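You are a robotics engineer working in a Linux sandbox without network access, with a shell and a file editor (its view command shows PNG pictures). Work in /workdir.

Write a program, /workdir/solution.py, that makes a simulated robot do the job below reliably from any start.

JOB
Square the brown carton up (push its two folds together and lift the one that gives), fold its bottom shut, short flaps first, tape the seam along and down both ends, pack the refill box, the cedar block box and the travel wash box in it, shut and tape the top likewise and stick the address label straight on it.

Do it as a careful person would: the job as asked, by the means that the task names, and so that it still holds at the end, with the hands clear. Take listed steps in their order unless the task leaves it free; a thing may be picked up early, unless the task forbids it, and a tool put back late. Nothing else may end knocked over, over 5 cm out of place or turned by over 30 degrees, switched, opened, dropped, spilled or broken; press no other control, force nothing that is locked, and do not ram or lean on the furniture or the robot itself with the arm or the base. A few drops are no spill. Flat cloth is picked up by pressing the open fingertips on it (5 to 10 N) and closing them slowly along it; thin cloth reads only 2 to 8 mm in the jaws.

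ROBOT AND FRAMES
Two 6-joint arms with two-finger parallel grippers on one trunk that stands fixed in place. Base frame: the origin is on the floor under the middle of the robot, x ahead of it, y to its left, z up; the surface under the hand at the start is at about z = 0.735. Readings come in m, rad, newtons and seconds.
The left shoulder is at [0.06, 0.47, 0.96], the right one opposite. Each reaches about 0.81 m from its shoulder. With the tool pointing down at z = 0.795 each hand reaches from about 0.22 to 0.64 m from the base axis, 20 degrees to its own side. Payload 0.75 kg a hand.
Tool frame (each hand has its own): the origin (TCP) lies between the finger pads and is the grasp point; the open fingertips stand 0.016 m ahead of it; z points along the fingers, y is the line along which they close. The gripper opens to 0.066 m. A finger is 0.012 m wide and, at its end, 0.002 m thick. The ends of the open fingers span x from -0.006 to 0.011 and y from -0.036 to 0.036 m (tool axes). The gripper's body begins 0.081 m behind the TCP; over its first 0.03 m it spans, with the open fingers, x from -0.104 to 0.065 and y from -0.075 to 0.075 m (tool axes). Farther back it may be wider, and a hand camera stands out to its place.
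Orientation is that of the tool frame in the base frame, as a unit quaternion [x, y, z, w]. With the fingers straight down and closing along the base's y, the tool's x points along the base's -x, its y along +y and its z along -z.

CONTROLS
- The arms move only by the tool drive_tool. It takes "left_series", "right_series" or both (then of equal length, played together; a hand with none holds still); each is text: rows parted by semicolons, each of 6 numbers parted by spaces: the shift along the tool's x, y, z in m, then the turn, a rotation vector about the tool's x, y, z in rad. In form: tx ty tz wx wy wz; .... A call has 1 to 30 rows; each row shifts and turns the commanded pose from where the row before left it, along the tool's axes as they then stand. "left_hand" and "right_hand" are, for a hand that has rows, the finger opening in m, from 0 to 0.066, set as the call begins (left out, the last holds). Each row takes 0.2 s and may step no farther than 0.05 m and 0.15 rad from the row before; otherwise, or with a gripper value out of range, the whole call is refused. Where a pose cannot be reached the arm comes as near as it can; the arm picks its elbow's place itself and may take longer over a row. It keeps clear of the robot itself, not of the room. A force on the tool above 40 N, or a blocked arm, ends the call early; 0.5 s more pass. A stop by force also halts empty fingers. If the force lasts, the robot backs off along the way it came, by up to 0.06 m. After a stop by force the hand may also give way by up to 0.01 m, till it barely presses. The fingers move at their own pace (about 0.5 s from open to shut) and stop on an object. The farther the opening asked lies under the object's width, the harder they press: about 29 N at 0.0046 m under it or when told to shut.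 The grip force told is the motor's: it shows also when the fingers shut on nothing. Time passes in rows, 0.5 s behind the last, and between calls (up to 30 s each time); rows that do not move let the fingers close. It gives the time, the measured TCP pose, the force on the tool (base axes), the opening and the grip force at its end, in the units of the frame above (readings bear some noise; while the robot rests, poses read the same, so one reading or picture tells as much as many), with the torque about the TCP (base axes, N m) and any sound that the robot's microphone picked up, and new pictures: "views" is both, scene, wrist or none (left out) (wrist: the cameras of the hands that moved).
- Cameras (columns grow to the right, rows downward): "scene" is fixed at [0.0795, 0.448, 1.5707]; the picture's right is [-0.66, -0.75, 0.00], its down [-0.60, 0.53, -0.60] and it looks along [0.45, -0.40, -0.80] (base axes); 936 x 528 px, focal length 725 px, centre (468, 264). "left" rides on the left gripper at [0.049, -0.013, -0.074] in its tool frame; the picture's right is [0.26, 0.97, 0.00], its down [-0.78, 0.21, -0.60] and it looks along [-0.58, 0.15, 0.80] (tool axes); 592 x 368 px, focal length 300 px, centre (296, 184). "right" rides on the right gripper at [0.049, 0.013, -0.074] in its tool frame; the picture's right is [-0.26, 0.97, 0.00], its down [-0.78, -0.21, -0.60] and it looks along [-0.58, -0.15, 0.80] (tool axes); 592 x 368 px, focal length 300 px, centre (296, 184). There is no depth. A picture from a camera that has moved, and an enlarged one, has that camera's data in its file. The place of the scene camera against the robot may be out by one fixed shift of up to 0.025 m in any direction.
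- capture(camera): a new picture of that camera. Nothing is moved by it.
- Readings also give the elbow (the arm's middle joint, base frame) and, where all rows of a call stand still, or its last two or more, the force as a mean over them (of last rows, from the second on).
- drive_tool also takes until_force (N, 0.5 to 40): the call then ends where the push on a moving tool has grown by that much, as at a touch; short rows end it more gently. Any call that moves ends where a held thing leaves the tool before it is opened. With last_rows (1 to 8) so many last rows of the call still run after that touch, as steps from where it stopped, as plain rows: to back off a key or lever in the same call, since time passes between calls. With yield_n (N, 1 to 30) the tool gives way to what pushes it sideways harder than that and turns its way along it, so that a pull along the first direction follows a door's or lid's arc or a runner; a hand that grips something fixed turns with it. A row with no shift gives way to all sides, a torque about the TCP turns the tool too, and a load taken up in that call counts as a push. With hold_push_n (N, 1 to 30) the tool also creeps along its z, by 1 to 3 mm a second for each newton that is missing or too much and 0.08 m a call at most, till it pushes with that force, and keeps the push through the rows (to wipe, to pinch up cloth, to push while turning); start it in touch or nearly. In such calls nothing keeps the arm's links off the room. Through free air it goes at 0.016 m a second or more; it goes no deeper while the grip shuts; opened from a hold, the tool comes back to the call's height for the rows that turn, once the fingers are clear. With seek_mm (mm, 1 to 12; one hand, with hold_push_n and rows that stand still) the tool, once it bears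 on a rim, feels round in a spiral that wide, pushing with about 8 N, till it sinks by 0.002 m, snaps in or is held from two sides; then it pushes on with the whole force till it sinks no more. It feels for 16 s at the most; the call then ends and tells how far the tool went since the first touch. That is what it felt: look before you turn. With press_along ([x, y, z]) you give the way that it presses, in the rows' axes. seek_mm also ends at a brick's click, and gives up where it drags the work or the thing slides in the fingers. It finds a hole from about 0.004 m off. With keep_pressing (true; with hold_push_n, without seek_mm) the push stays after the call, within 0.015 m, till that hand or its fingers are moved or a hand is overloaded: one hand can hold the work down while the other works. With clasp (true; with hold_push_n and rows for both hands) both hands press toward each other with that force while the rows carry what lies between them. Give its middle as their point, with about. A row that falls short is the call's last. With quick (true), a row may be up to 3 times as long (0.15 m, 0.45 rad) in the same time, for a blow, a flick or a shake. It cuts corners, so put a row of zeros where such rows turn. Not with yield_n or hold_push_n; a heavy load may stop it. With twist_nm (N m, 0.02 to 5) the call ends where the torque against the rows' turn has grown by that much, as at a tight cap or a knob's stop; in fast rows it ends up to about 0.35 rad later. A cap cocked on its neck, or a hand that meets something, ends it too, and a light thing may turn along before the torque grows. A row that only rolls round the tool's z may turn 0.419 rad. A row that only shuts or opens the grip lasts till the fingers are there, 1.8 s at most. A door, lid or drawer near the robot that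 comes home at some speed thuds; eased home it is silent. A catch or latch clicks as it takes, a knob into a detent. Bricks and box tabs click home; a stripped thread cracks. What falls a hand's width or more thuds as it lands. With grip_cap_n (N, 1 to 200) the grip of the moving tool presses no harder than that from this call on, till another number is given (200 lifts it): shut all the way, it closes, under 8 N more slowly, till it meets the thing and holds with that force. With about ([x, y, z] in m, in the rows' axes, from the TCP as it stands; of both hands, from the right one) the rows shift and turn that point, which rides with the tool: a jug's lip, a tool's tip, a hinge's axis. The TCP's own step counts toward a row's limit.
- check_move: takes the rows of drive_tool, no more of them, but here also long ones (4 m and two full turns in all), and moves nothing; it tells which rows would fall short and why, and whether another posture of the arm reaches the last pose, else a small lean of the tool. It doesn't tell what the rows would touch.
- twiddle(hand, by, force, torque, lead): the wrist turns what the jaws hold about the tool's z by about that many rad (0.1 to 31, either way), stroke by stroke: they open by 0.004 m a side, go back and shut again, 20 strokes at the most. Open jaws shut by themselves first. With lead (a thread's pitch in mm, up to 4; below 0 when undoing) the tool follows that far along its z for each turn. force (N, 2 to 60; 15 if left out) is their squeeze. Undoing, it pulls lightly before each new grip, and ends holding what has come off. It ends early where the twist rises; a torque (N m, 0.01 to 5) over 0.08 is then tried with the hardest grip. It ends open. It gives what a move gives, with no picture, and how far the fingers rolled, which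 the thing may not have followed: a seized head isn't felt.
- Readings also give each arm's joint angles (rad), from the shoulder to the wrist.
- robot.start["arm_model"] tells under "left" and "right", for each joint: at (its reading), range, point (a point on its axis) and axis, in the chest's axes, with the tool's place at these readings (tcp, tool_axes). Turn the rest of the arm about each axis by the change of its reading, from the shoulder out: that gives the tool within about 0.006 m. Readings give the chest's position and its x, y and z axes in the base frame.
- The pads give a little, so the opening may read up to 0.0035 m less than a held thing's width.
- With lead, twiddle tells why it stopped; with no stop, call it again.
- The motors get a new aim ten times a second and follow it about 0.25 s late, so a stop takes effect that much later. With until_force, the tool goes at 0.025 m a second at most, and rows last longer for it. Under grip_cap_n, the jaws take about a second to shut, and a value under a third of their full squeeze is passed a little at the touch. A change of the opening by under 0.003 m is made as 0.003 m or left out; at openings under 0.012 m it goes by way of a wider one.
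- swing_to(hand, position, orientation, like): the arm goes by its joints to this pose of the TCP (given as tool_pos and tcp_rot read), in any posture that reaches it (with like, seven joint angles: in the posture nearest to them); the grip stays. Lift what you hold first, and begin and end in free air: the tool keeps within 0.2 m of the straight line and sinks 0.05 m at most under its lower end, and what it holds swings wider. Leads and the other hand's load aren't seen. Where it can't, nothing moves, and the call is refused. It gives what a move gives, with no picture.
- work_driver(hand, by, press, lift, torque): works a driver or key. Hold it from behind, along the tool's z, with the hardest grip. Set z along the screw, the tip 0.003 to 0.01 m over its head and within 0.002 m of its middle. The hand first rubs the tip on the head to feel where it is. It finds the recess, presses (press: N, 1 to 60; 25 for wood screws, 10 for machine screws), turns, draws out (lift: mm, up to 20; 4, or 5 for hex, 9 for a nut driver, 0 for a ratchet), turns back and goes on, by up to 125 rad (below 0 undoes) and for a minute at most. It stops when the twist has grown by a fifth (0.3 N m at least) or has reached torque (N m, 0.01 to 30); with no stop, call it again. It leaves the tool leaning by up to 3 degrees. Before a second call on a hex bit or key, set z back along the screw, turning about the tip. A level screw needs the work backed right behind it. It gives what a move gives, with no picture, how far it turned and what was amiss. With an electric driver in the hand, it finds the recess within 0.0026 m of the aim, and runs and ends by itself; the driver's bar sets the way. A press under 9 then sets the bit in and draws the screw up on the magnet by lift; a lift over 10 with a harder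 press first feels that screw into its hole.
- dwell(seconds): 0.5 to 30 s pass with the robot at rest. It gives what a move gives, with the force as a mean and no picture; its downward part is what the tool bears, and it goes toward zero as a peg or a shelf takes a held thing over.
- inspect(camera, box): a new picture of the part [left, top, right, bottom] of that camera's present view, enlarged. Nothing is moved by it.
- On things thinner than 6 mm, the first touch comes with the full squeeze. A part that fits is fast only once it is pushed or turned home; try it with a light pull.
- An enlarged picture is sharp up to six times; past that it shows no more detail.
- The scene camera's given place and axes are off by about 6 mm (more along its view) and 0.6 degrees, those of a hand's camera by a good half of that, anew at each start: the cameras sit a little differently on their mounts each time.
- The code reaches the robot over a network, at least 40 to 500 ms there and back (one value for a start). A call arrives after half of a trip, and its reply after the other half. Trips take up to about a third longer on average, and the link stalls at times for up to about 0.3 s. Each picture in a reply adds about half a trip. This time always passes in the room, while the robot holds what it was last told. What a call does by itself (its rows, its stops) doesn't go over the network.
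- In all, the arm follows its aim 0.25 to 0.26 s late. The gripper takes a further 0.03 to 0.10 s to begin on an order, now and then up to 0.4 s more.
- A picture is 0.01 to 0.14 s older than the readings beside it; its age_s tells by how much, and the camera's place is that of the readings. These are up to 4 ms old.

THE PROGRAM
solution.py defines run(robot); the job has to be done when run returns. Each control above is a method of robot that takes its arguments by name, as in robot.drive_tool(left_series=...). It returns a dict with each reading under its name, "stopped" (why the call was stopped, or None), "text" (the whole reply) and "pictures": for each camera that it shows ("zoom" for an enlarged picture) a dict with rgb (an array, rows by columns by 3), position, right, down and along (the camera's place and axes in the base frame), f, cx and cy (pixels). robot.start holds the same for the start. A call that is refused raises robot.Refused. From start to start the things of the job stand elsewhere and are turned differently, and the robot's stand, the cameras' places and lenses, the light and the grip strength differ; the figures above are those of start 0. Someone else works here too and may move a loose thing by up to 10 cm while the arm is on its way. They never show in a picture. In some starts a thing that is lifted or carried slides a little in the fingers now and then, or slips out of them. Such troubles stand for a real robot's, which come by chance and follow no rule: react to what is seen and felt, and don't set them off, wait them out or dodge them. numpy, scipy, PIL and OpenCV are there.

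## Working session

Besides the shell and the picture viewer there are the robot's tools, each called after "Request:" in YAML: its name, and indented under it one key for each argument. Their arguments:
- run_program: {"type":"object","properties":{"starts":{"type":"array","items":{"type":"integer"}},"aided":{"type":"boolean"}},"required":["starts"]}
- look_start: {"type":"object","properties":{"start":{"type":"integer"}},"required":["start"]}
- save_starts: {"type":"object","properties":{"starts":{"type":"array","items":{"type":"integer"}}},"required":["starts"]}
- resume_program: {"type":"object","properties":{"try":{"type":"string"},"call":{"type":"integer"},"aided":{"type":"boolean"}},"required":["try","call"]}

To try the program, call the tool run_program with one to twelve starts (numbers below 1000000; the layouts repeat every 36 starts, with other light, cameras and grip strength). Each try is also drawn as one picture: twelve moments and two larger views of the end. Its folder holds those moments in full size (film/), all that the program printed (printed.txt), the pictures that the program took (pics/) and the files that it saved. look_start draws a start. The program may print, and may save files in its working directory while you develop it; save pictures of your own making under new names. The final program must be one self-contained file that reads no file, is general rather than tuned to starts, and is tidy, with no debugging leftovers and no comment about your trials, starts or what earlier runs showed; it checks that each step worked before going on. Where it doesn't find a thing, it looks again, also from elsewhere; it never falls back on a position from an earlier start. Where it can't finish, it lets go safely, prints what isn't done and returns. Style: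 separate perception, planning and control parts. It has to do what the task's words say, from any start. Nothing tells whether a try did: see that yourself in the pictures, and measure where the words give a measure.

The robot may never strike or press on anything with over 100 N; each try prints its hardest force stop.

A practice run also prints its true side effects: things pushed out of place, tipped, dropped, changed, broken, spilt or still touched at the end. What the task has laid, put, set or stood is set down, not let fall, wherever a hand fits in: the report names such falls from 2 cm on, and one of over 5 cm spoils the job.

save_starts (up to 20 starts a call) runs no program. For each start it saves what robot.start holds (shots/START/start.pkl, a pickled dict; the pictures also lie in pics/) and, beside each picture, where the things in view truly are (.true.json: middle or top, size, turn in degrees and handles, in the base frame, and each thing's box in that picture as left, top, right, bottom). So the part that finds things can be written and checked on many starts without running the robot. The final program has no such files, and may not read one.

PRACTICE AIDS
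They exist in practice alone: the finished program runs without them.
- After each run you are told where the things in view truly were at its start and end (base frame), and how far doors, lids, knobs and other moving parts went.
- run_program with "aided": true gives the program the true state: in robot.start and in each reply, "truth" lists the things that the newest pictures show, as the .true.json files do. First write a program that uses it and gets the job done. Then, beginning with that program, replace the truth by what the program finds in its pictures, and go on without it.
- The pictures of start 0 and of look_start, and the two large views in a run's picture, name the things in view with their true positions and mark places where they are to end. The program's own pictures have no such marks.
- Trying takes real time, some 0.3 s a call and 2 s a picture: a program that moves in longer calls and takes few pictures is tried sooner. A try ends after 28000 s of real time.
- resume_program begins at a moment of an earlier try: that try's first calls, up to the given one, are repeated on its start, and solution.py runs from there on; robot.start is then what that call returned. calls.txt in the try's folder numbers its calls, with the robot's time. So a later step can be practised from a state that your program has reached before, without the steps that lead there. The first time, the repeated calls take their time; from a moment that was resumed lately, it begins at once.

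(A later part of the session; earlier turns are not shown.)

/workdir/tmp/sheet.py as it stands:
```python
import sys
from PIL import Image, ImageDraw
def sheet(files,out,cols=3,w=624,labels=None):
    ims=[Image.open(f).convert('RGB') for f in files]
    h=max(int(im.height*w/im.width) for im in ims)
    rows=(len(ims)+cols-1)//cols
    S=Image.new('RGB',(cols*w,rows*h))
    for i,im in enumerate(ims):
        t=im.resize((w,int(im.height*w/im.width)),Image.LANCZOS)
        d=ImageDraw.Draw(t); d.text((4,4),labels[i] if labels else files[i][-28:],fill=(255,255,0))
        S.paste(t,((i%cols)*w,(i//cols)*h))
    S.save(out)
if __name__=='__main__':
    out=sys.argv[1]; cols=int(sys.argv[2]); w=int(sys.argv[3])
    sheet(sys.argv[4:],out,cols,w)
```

View /workdir/tmp/v_seams.png

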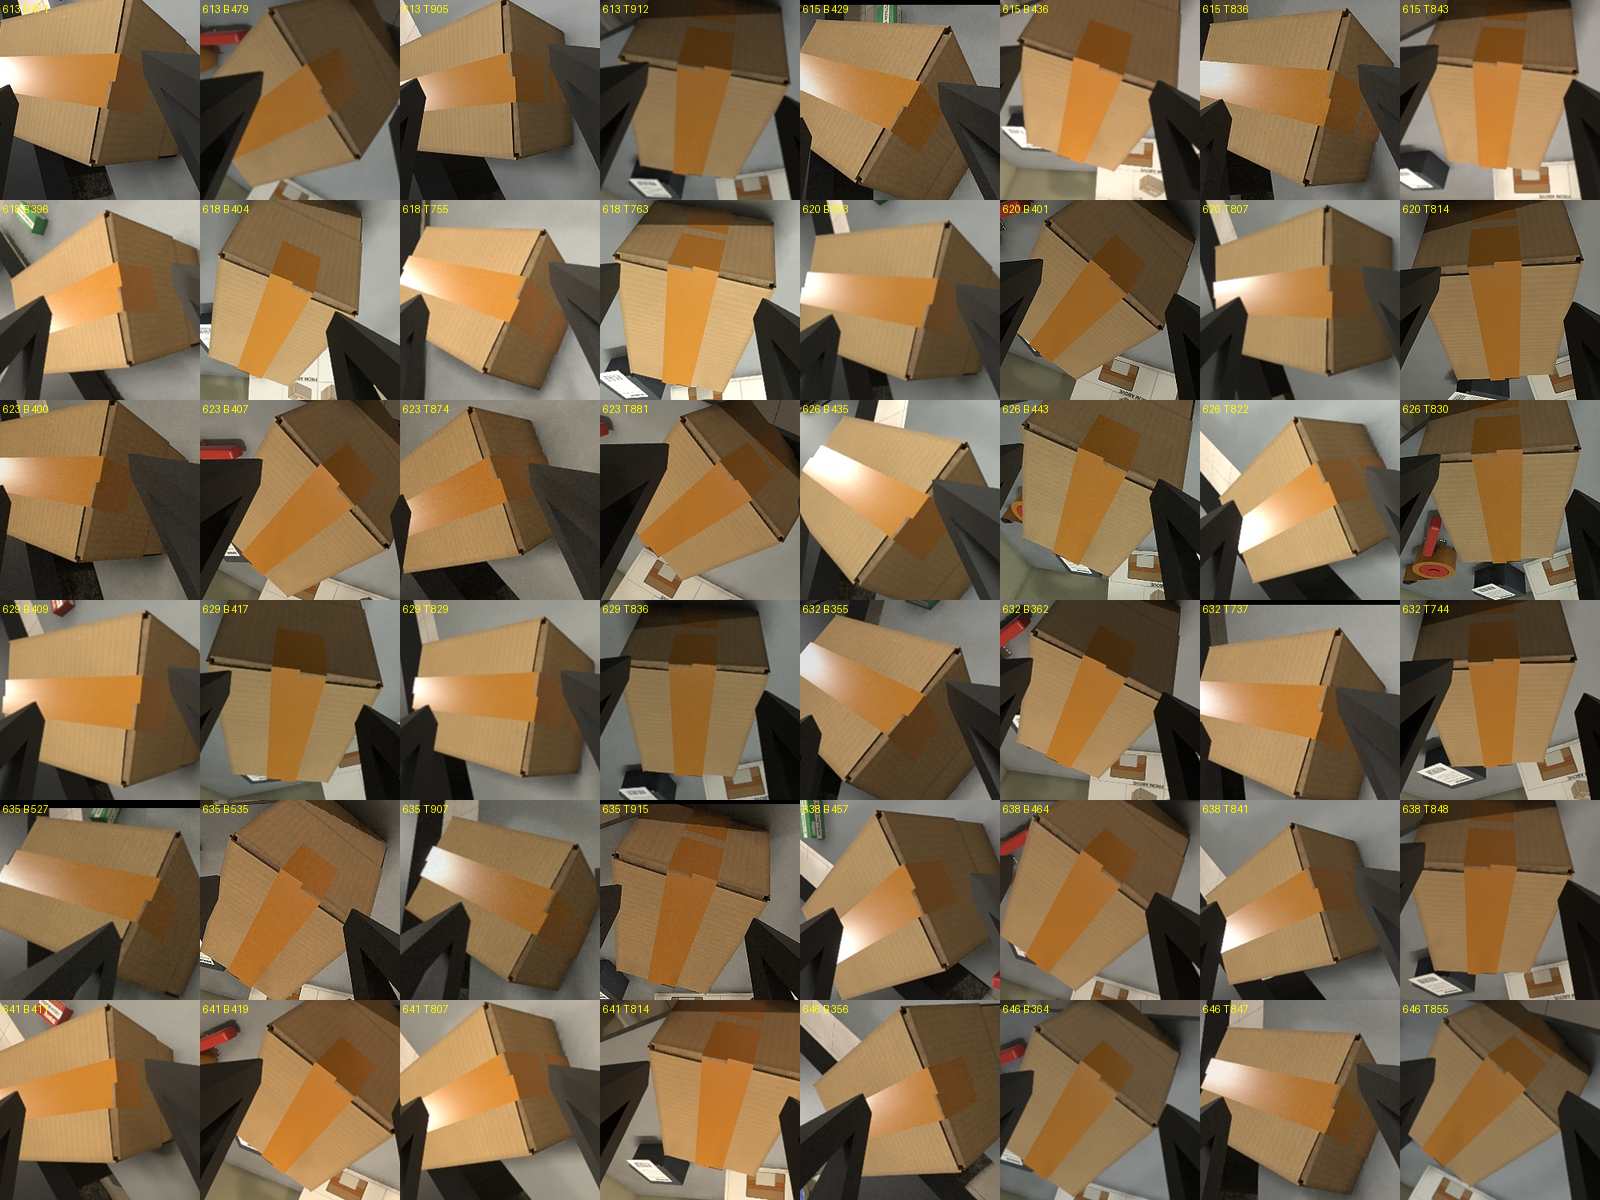

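View /workdir/tmp/v_inside.png

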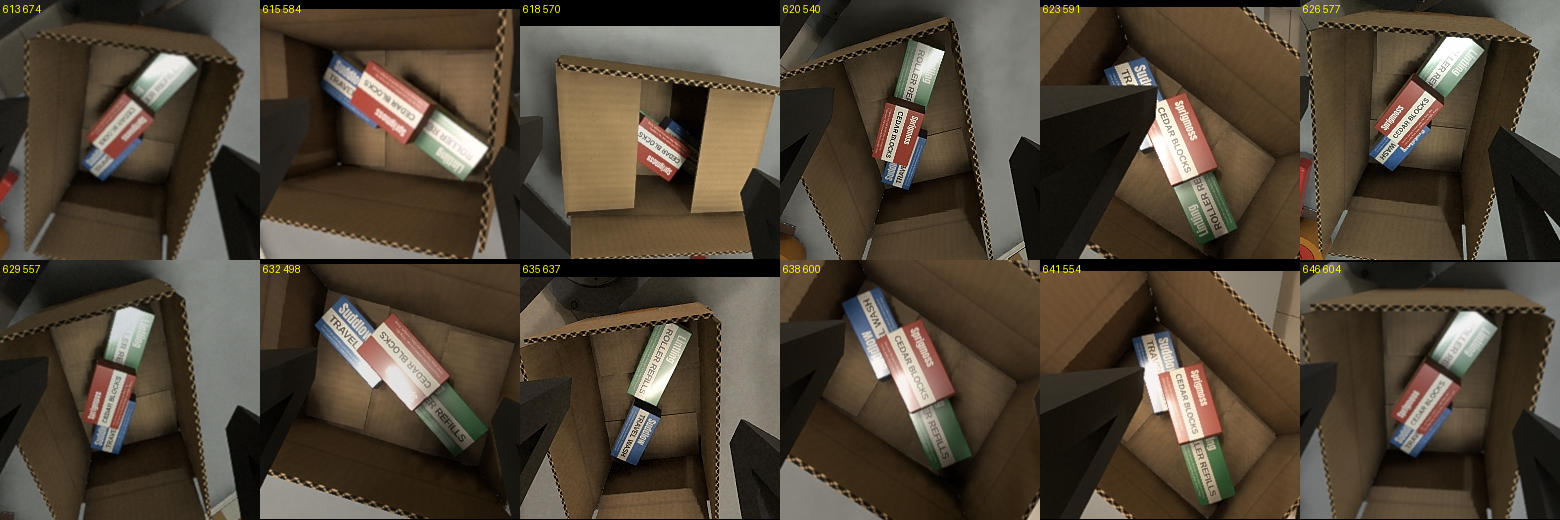

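```bash
cd /workdir && cat tmp/inside2.py | head -20; python3 tmp/inside2.py 124 618:470:575 635:630:720 && cp tmp/s1.png tmp/v_in2.png
```

```text
import sys,glob,os,json,numpy as np
from PIL import Image,ImageDraw
num=lambda f:int(os.path.basename(f).split('_')[0])
rows=[]
for a in sys.argv[2:]:
    s,lo,hi=a.split(':'); row=[]
    for f in sorted(glob.glob(f'/workdir/runs/{sys.argv[1]}_start{s}/pics/*_left.json'),key=num):
        if not int(lo)<=num(f)<=int(hi): continue
        j=json.load(open(f)); j=j.get('camera',j) if isinstance(j.get('camera'),dict) else j
        v=np.array([.355,0,.80])-j['position']; d=np.linalg.norm(v)
        if -v[2]/d<0.9: continue
        z=v@j['along']; u=j['cx']+j['f']*(v@j['right'])/z; w=j['cy']+j['f']*(v@j['down'])/z
        im=Image.open(f[:-4]+'png').convert('RGB').crop((int(u-100),int(w-100),int(u+100),int(w+100))).resize((150,150),Image.LANCZOS)
        ImageDraw.Draw(im).text((3,3),f'{s} {num(f)}',fill=(255,255,0)); row.append(im)
    rows.append(row[:11])
S=Image.new('RGB',(150*11,150*len(rows)))
for i,row in enumerate(rows):
    for k,im in enumerate(row): S.paste(im,(150*k,150*i))
S.save('/workdir/tmp/s1.png')
```

View /workdir/tmp/v_in2.png

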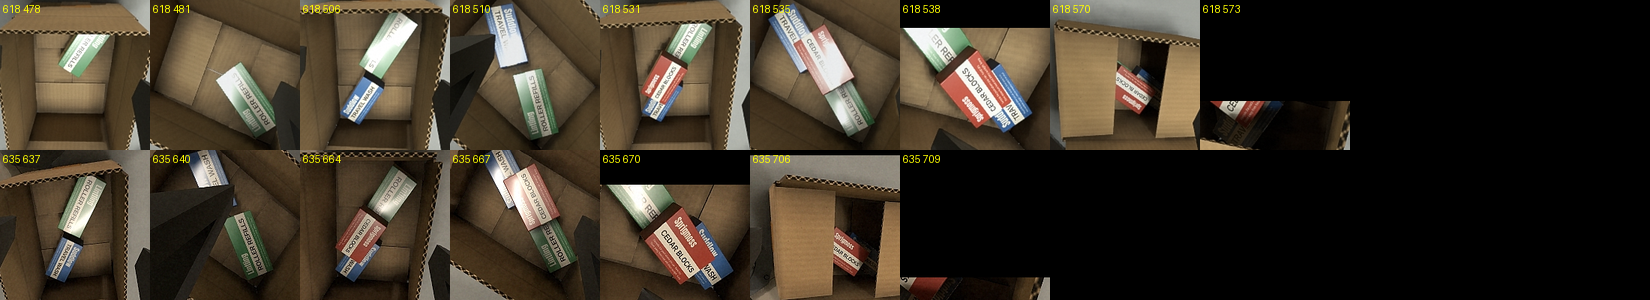

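```bash
cd /workdir; cmp solution.py bak/final_124.py && cmp solution.py runs/124_start613/solution.py && echo same; sed -n '/^class Packing\|^class Filling\|def pack/,/^class Label/p' solution.py | sed -n 1,175p
```

```text
same
    def packing_obstacles(self, name):
        if "carton" in self.world.known:
            return self.planner.obstacles([name])
        return self.planner.obstacles([name, "flat carton"]) + [Site(WORK_SPOT["upright"], "upright").solid()]

    def packing_hold(self, name):
        grasps = [PACKING[name].grasp] * self.world.things[name].level
        return next(self.box_holds("left", self.estimate[name], grasps, self.packing_obstacles(name)), None)

    def box_move(self, name):
        """The hand, the box's state, the grasp and the new place for carrying a box elsewhere, if there are any."""
        obstacles = self.planner.obstacles([name])
        for (offset, skew, spare), hand in itertools.product(REACHING_HOLDS, HANDS):
            grasps = [Grasp(*grasp[:2], offset, self.world.things[name].rise, skew) for grasp in MOVING_GRASPS]
            holds = list(self.box_holds(hand, self.estimate[name], grasps, obstacles, spare))
            for end, grasp in holds[::len(holds) // 10 + 1]:
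                place = self.box_place(name, hand, end, grasp._replace(rise=0))
                if place is not None:
                    return hand, end, grasp, place
        return None

    def box_place(self, name, hand, state, grasp):
        """A free place for a box: one to pack it from, or one to pass it on to the left hand."""
        obstacles, box = self.planner.obstacles([name]), self.world.things[name]
        if hand == "left":
            areas = self.work_areas() + [(corners, 0.04) for corners in self.others(name, "flat carton")]
            next_grasps, next_obstacles = [PACKING[name].grasp], self.packing_obstacles(name)
        else:
            areas = [(corners, 0.005) for corners in self.others(name)]
            next_grasps, next_obstacles = MOVING_GRASPS[::3], obstacles
        places = [vec(*place) for place in itertools.product(
            np.arange(0.3, 0.61, 0.02), np.arange(-0.1, 0.51, 0.02), np.radians(np.arange(-120, 121, 15)))]
        for place in sorted(places, key=lambda place: np.linalg.norm(place[:2] - state[:2])
                            + 0.05 * abs(wrap(place[2] - state[2]))):
            corners, outward = box.corners(place), unit(flat(place - SHOULDER["left"]))
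            if (corners[:, 0].min() > TABLE_NEAR_EDGE + 0.025
                    and all(footprint_gap(corners, area) > margin + 0.015 for area, margin in areas)
                    and all(self.planner.can_take(hand, shifted(box_pose(place, grasp), lift * Z), WIDE_OPEN, obstacles)
                            for lift in (0, 0.06))
                    and all(any(self.box_holds("left", place + spare * outward, next_grasps, next_obstacles))
                            for spare in (0.015, -0.015))):
                return place
        return None

# ----------------------------------------------------------------------------
# Control: soft arms that follow paths and press with a wanted force
# ----------------------------------------------------------------------------
JOINT_STIFFNESS = vec(78, 400, 160, 80, 110, 20)
JOINT_LAG = vec(4.5, 12.5, 8, 2.8, 2.2, 4.5) * 1e-3
Payload = namedtuple("Payload", "weight centre contact")
NO_PAYLOAD = Payload(0, ZERO, ZERO)
GUN_PAYLOAD = Payload(5, GUN_IN_HAND.p + 0.01 * GUN_IN_HAND.R[:, 0], ROLLER_IN_HAND)
HANGING_PAYLOAD = Payload(5, ZERO, ZERO)


def between(first, second, share):
    return Pose(first.p + share * (second.p - first.p),
                first.R @ turn(share * turn_between(first.R, second.R)))


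def step_count(first, second, shift, angle):
    return max(1, int(np.ceil(max(np.linalg.norm(second.p - first.p) / shift,
                                  np.linalg.norm(turn_between(first.R, second.R)) / angle) - 1e-6)))


def series_through(poses):
    """The robot's rows that lead from each pose to the next."""
    return "; ".join(" ".join(f"{value:.6f}" for value in np.r_[(new.p - old.p) @ old.R, turn_between(old.R, new.R)])
                     for old, new in zip(poses, poses[1:]))


class Arm:
    """What one arm was told and what it reads. Poses and `joints` are true ones, not the motors'."""

    def __init__(self, hand, world, reading):
        self.hand, self.world = hand, world
        self.read(reading)
        self.goal, self.trim = self.motors, np.zeros(6)
        self.carry(None)
        self.stopped()

    def carry(self, name, balls=(), payload=NO_PAYLOAD):
        """Takes up what the hand holds, and the balls that cover it."""
        self.cargo, self.held, self.payload = name, balls, payload
        self.width, self.origin = self.opening, self.aim
        self.world.known.discard(name)

    def read(self, reading):
        hand = self.hand
        pose = Pose(vec(*reading[hand + "_tool_pos"]),
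                    Rotation.from_quat(reading[hand + "_tcp_rot"]).as_matrix())
        self.motors = nearest_posture(hand, pose, np.delete(reading[hand + "_joint angles"], 2))
        self.opening = reading[hand + "_grip_width"]
        self.squeeze = reading[hand + "_grasp_force"]
        self.felt = vec(*reading[hand + "_wrist_force"])

    @property
    def joints(self):
        return self.world.true_joints(self.hand, self.motors)

    @property
    def aimed_joints(self):
        return self.world.true_joints(self.hand, self.goal)

    @property
    def pose(self):
        return tool_pose(self.hand, self.joints)

    @property
    def aim(self):
        return tool_pose(self.hand, self.aimed_joints)

    @property
    def tips(self):
        return self.pose.p + FINGERTIP * self.pose.R[:, 2]

    @property
    def push(self):
        """The force with which the hand, or what it holds, presses; reckoned from how far the joints give."""
        lever = self.aim.R @ self.payload.contact
        slopes = jacobian(self.hand, self.goal)
        give = (slopes[:3] + np.cross(slopes[3:].T, lever).T).T / (JOINT_STIFFNESS * JOINT_LAG)[:, None]
        return self.force + np.linalg.lstsq(give, (self.goal - self.motors) / JOINT_LAG, rcond=None)[0]

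    def motors_for(self, joints):
        return 2 * joints - self.world.true_joints(self.hand, joints)

    def command_for(self, goal, way, force):
        """The pose to command so that the arm, with its sag and friction, gets to the goal and presses."""
        rotation = tool_pose(self.hand, goal).R
        weight, centre, contact = self.payload
        load = np.r_[force + weight * Z,
                     np.cross(rotation @ contact, force) + np.cross(rotation @ centre, weight * Z)]
        stretch = UPPER_ARM * np.sin(goal[1] + UPPER_ARM_BEND) + FOREARM * np.sin(goal[1] + goal[2])
        sag = vec(0, 0.015 + 0.052 * (stretch - 0.45), 0.008, 0, 0.004, 0)
        joints = goal + JOINT_LAG * way - sag + self.trim + jacobian(self.hand, goal).T @ load / JOINT_STIFFNESS
        return tool_pose(self.hand, np.clip(joints, JOINT_LOW + vec(0.01, 0.01, 0.19, 0.01, 0.01, 0.01),
                                            JOINT_HIGH - 0.01))

    def plan(self, goals, force):
        """Goal, way of the joints and command for each row, while the force goes to the given one."""
        rows, last, way = [], self.goal, self.way
        for count, goal in enumerate(goals, 1):
            way = np.clip(way + np.clip((goal - last) / 0.002, -1, 1), -1, 1)
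            pressing = self.force + (force - self.force) * count / len(goals)
            rows.append((goal, way, self.command_for(goal, way, pressing)))
            last = goal
        return rows

    def stopped(self, on_line=None):
        """Takes up that the robot has set the command back to about where the tool is."""
        self.goal, self.way, self.force, self.in_step = self.motors, np.zeros(6), NO_FORCE, False
        measured = tool_pose(self.hand, self.motors)
        if on_line is None:
            self.command = between(measured, self.command_for(self.motors, self.way, NO_FORCE), 0.5)
        else:
            first, second = on_line
            line = second.p - first.p
            self.command = Pose(first.p + line * ((measured.p - first.p) @ line) / (line @ line + 1e-10), second.R)


class Control:
    def __init__(self, robot, world):
        self.robot, self.world = robot, world
        self.arms = {hand: Arm(hand, world, robot.start) for hand in HANDS}
        self.planner = Planner(world, self.arms)
        self.sounds = []

    def call(self, tool, **arguments):
        try:
            reply = getattr(self.robot, tool)(**arguments)
        except self.robot.Refused as refusal:
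            raise Failed(f"the robot refused a call: {refusal}") from refusal
        if "left_tool_pos" in reply:
            for arm in self.arms.values():
```

```bash
cd /workdir && sed -n '/^class Job/,$p' solution.py; grep -n "open(\|pickle\|truth\|imwrite\|\.save(" solution.py
```

```text
class Job(Survey, Erecting, Labelling, Recovering):
    ATTEMPTS = 5

    def steps(self):
        return [("find the things", self.survey),
                ("make room for the carton", self.make_room),
                ("square the carton up", self.square_up),
                ("stand the carton bottom up", self.stand_up),
                ("fold the bottom's short flaps", self.fold_short_flaps),
                ("fold the bottom's long flaps", self.fold_long_flaps),
                ("tape the bottom", self.tape),
                ("turn the carton upright", self.turn_over),
                *[(f"pack the {name}", functools.partial(self.pack, name)) for name in PACKING],
                ("fold the top's short flaps", self.fold_short_flaps),
                ("fold the top's long flaps", self.fold_long_flaps),
                ("tape the top", self.tape),
                ("stick the label on", self.stick_label),
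                ("take the hands clear", self.clear_hands)]

    def attempt(self, step):
        """Does a step, anew after each trouble; gives the last trouble if it never worked."""
        trouble = None
        for _ in range(self.ATTEMPTS):
            try:
                if trouble:
                    self.look_again()
                step()
                return None
            except Failed as error:
                trouble = str(error)
                print(f"Setback: {trouble}.")
                self.withdraw()
        return trouble


def run(robot):
    job = Job(robot)
    steps = job.steps()
    for done, (_, step) in enumerate(steps):
        trouble = job.attempt(step)
        if trouble:
            print(f"Stopped because {trouble}. Not done: " + "; ".join(name for name, _ in steps[done:]) + ".")
            return
    print("The carton is packed, taped and labelled.")
```

```bash
cd /workdir && sed -n 1,24p src/b_shapes.py; sed -n '/^class Filling\|^class Pack/,/^class Label/p' src/g_steps.py
```

```text
# ----------------------------------------------------------------------------
# Perception: the shapes of the robot and of the things
# ----------------------------------------------------------------------------
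CUBE = np.array([[i, j, k] for i in (0, 1) for j in (0, 1) for k in (0, 1)], float)
HALF_LENGTH, HALF_WIDTH, FLAP, CARD, SLOT = 0.11, 0.075, 0.075, 0.003, 0.003
LONG_HINGE, SHORT_HINGE = 0.0655, 0.0615
BOX_SIZES = {"refill box": vec(0.105, 0.046, 0.040),
             "travel wash box": vec(0.090, 0.044, 0.035),
             "cedar block box": vec(0.080, 0.050, 0.030)}
BOX_COLOURS = {"refill box": "green", "travel wash box": "blue", "cedar block box": "red"}
GUN_HEIGHT, ROLLER_RADIUS, LABEL_HEIGHT = 0.029, 0.012, 0.075
LABEL_SIZE = vec(0.1146, 0.0772, 0)
GUN_ROLL, GUN_ROLLER = vec(0.0368, 0.0099, 0), vec(0.1415, -0.051, 0)
# The gun in the tool frame, once it has sagged to its stop in the jaws.
GUN_IN_HAND = Pose(vec(0.045, -0.017, 0.036), frame(swing(-Z, X, 49.5), swing(X, Z, 49.5)))
# Places that the tape should cover, from the middle of the carton's top, each with the way it faces: the seam, and
# the end walls from the top down.
SEAM_SPOTS = 11
TAPE_SPOTS = ([(along * X, Z) for along in np.linspace(-0.095, 0.095, SEAM_SPOTS)]
              + [(vec(end * (HALF_LENGTH + CARD), 0, height), end * X)
                 for height in (-0.013, -0.031, -0.05) for end in (-1, 1)])

# Balls (x, y, z, radius) in the tool frame that cover the gripper's body and its cameras.
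HAND_BALLS = np.array([[0, 0, -0.19, 0.045], [0, 0, -0.14, 0.045], [0, 0, -0.1, 0.03],
class Filling(Handling, Folding):
    def pack(self, name):
        for _ in range(6):
            if name in self.packed:
                return
            self.centre_carton()
            hold = self.layout.packing_hold(name)
            if hold is None:
                self.move_box(name)
            elif self.take_box(name, "left", *hold):
                self.put_in(name)
        if name not in self.packed:
            raise Failed(f"the {name} could not be packed")

    def bring_over_rim(self, name, site):
        """Brings the held box into the carton's mouth, by a way on which it would clear the flaps even if it hung.

        A box that is held near one end is watched meanwhile, and taken back once if it swings down.
        """
        control = self.control
        way = [shifted(site.inside(40, 12, -0.02, height), across * site.across) for across, height in WAY_OVER_RIM]
        watched = abs(PACKING[name].grasp.offset) > 0.015 and name not in self.taken_back
        level = control.picture("left") if watched else None

        def has_swung():
            return watched and share_in_place(level, control.picture("left"), BOX_COLOURS[name]) < 0.7

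        control.travel("left", way[0])
        dev_swing(0)
        if not has_swung():
            control.move("left", way[1:])
            control.settle("left")
            dev_swing(1)
            if not has_swung():
                return
            control.move("left", way[::-1])
        self.taken_back.add(name)
        self.lay_hanging_box()
        raise Failed(f"the {name} swung down in the fingers")

    def lay_hanging_box(self):
        """Goes back to where the box was taken up, on a slant, so that its low end trails and it comes to lie flat."""
        control, arm = self.control, self.arms["left"]
        name, pose, obstacles = arm.cargo, arm.origin, self.planner.obstacles([])
        outward = unit(flat(pose.R @ np.mean(arm.held, 0)[:3]))
        starts = [shifted(pose, 0.11 * Z + run * outward) for run in (0.13, 0.09, 0.05)]
        starts = [start for start in starts if self.planner.can_take("left", start, arm.opening, obstacles)]
        arm.held = [vec(0, 0, depth, 0.035) for depth in (0.03, 0.075)]
        control.travel("left", starts[0] if starts else shifted(pose, 0.06 * Z))
        control.move("left", pose, speed=0.01)
        dev_zoom(arm.tips, 0.2)
        arm.carry(None)
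        self.world.lose(name, arm.tips)
        control.grip("left", WIDE_OPEN, 3)
        control.move("left", shifted(pose, 0.08 * Z), hold=1)

    def put_in(self, name):
        """Lowers the held box into the carton, with the hand along its diagonal, and checks that it is there."""
        control, arm, site = self.control, self.arms["left"], self.site()
        grasp, rail, upon = PACKING[name]
        lean, along = max(grasp.lean, 12), max(rail, -0.02)
        floor = 0.008 + max([0] + [2 * self.world.things[other].height + 0.002 for other in upon])

        def tips_over(height, lean=grasp.lean, along=rail):
            return site.inside(31, lean, along, floor + height + 0.107 * np.cos(np.radians(lean)))

        self.bring_over_rim(name, site)
        control.move("left", site.inside(40, 12, -0.02, 0.197), speed=0.01)
        dev("rail", site.local(arm.pose.p) - site.local(arm.aim.p), arm.felt[2], arm.opening)
        control.move("left", site.inside(31, lean, along, 0.197), turning=0.06)
        if self.packed_anyhow:
            control.lower_onto("left", tips_over(0.012))
        else:
            control.move("left", tips_over(0.04, lean, along), speed=0.01)
            control.move("left", tips_over(0.03), speed=0.01, turning=0.06)
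            control.move("left", tips_over(0.012), speed=0.005)
        dev("floor", site.local(arm.pose.p) - site.local(arm.aim.p), arm.felt[2], arm.opening, truth=True)
        arm.carry(None)
        control.grip("left", arm.opening + 0.013, 3)
        control.move("left", [shifted(arm.aim, 0.038 * Z), site.inside(31, lean, along, 0.2),
                              site.inside(31, lean, along, 0.36)], speed=0.015, hold=1)
        self.expect_flaps((0, 0), 0)
        self.eyes.locate("carton", "left")
        if not self.is_packed(name):
            self.world.lose(name, site.centre)
            if self.eyes.search(name):
                raise Failed(f"the {name} lies beside the carton")
            self.world.stop_seeking(name)
        self.packed.add(name)

    def is_packed(self, name):
        """Tells whether a box shows in the open carton; from straight above, glare may hide its colour."""
        for tilt in (0, 18, -18):
            site = self.site()
            view = self.eyes.look("left", site.area((-0.09, 0.09), (-0.05, 0.05)) + 0.1 * Z, distance=0.26,
                                  side=swing(Z, -site.along, tilt))
            self.eyes.examine(view, ["carton"], may_have_moved=False)
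            dev("packed", name, [self.world.seen_inside(view, other) for other in PACKING], box_truth(name, site))
            if self.world.seen_inside(view, name) > 0.06:
                return True
        return False


class Labelling(Workbench):
```

```bash
cd /workdir && python3 tmp/sheet.py tmp/v_635.png 4 400 runs/124_start635/pics/386_right.png runs/124_start635/pics/393_left.png runs/124_start635/pics/527_right.png runs/124_start635/pics/535_left.png; cat runs/124_start*/printed.txt | sort | uniq -c; cmp solution.py runs/124_start646/solution.py && echo "shipped file is the one that ran"
```

```text
      1 Setback: the cedar block box slipped out of the hand.
      2 Setback: the refill box slipped out of the hand.
     12 The carton is packed, taped and labelled.
shipped file is the one that ran
```

View /workdir/tmp/v_635.png

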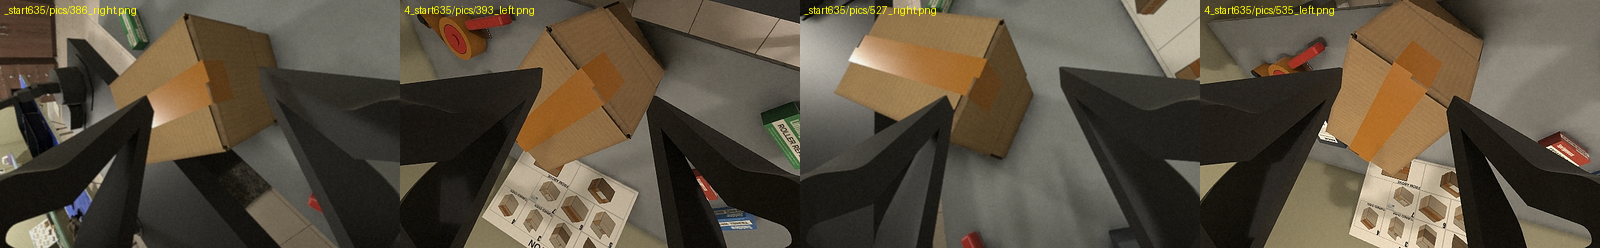

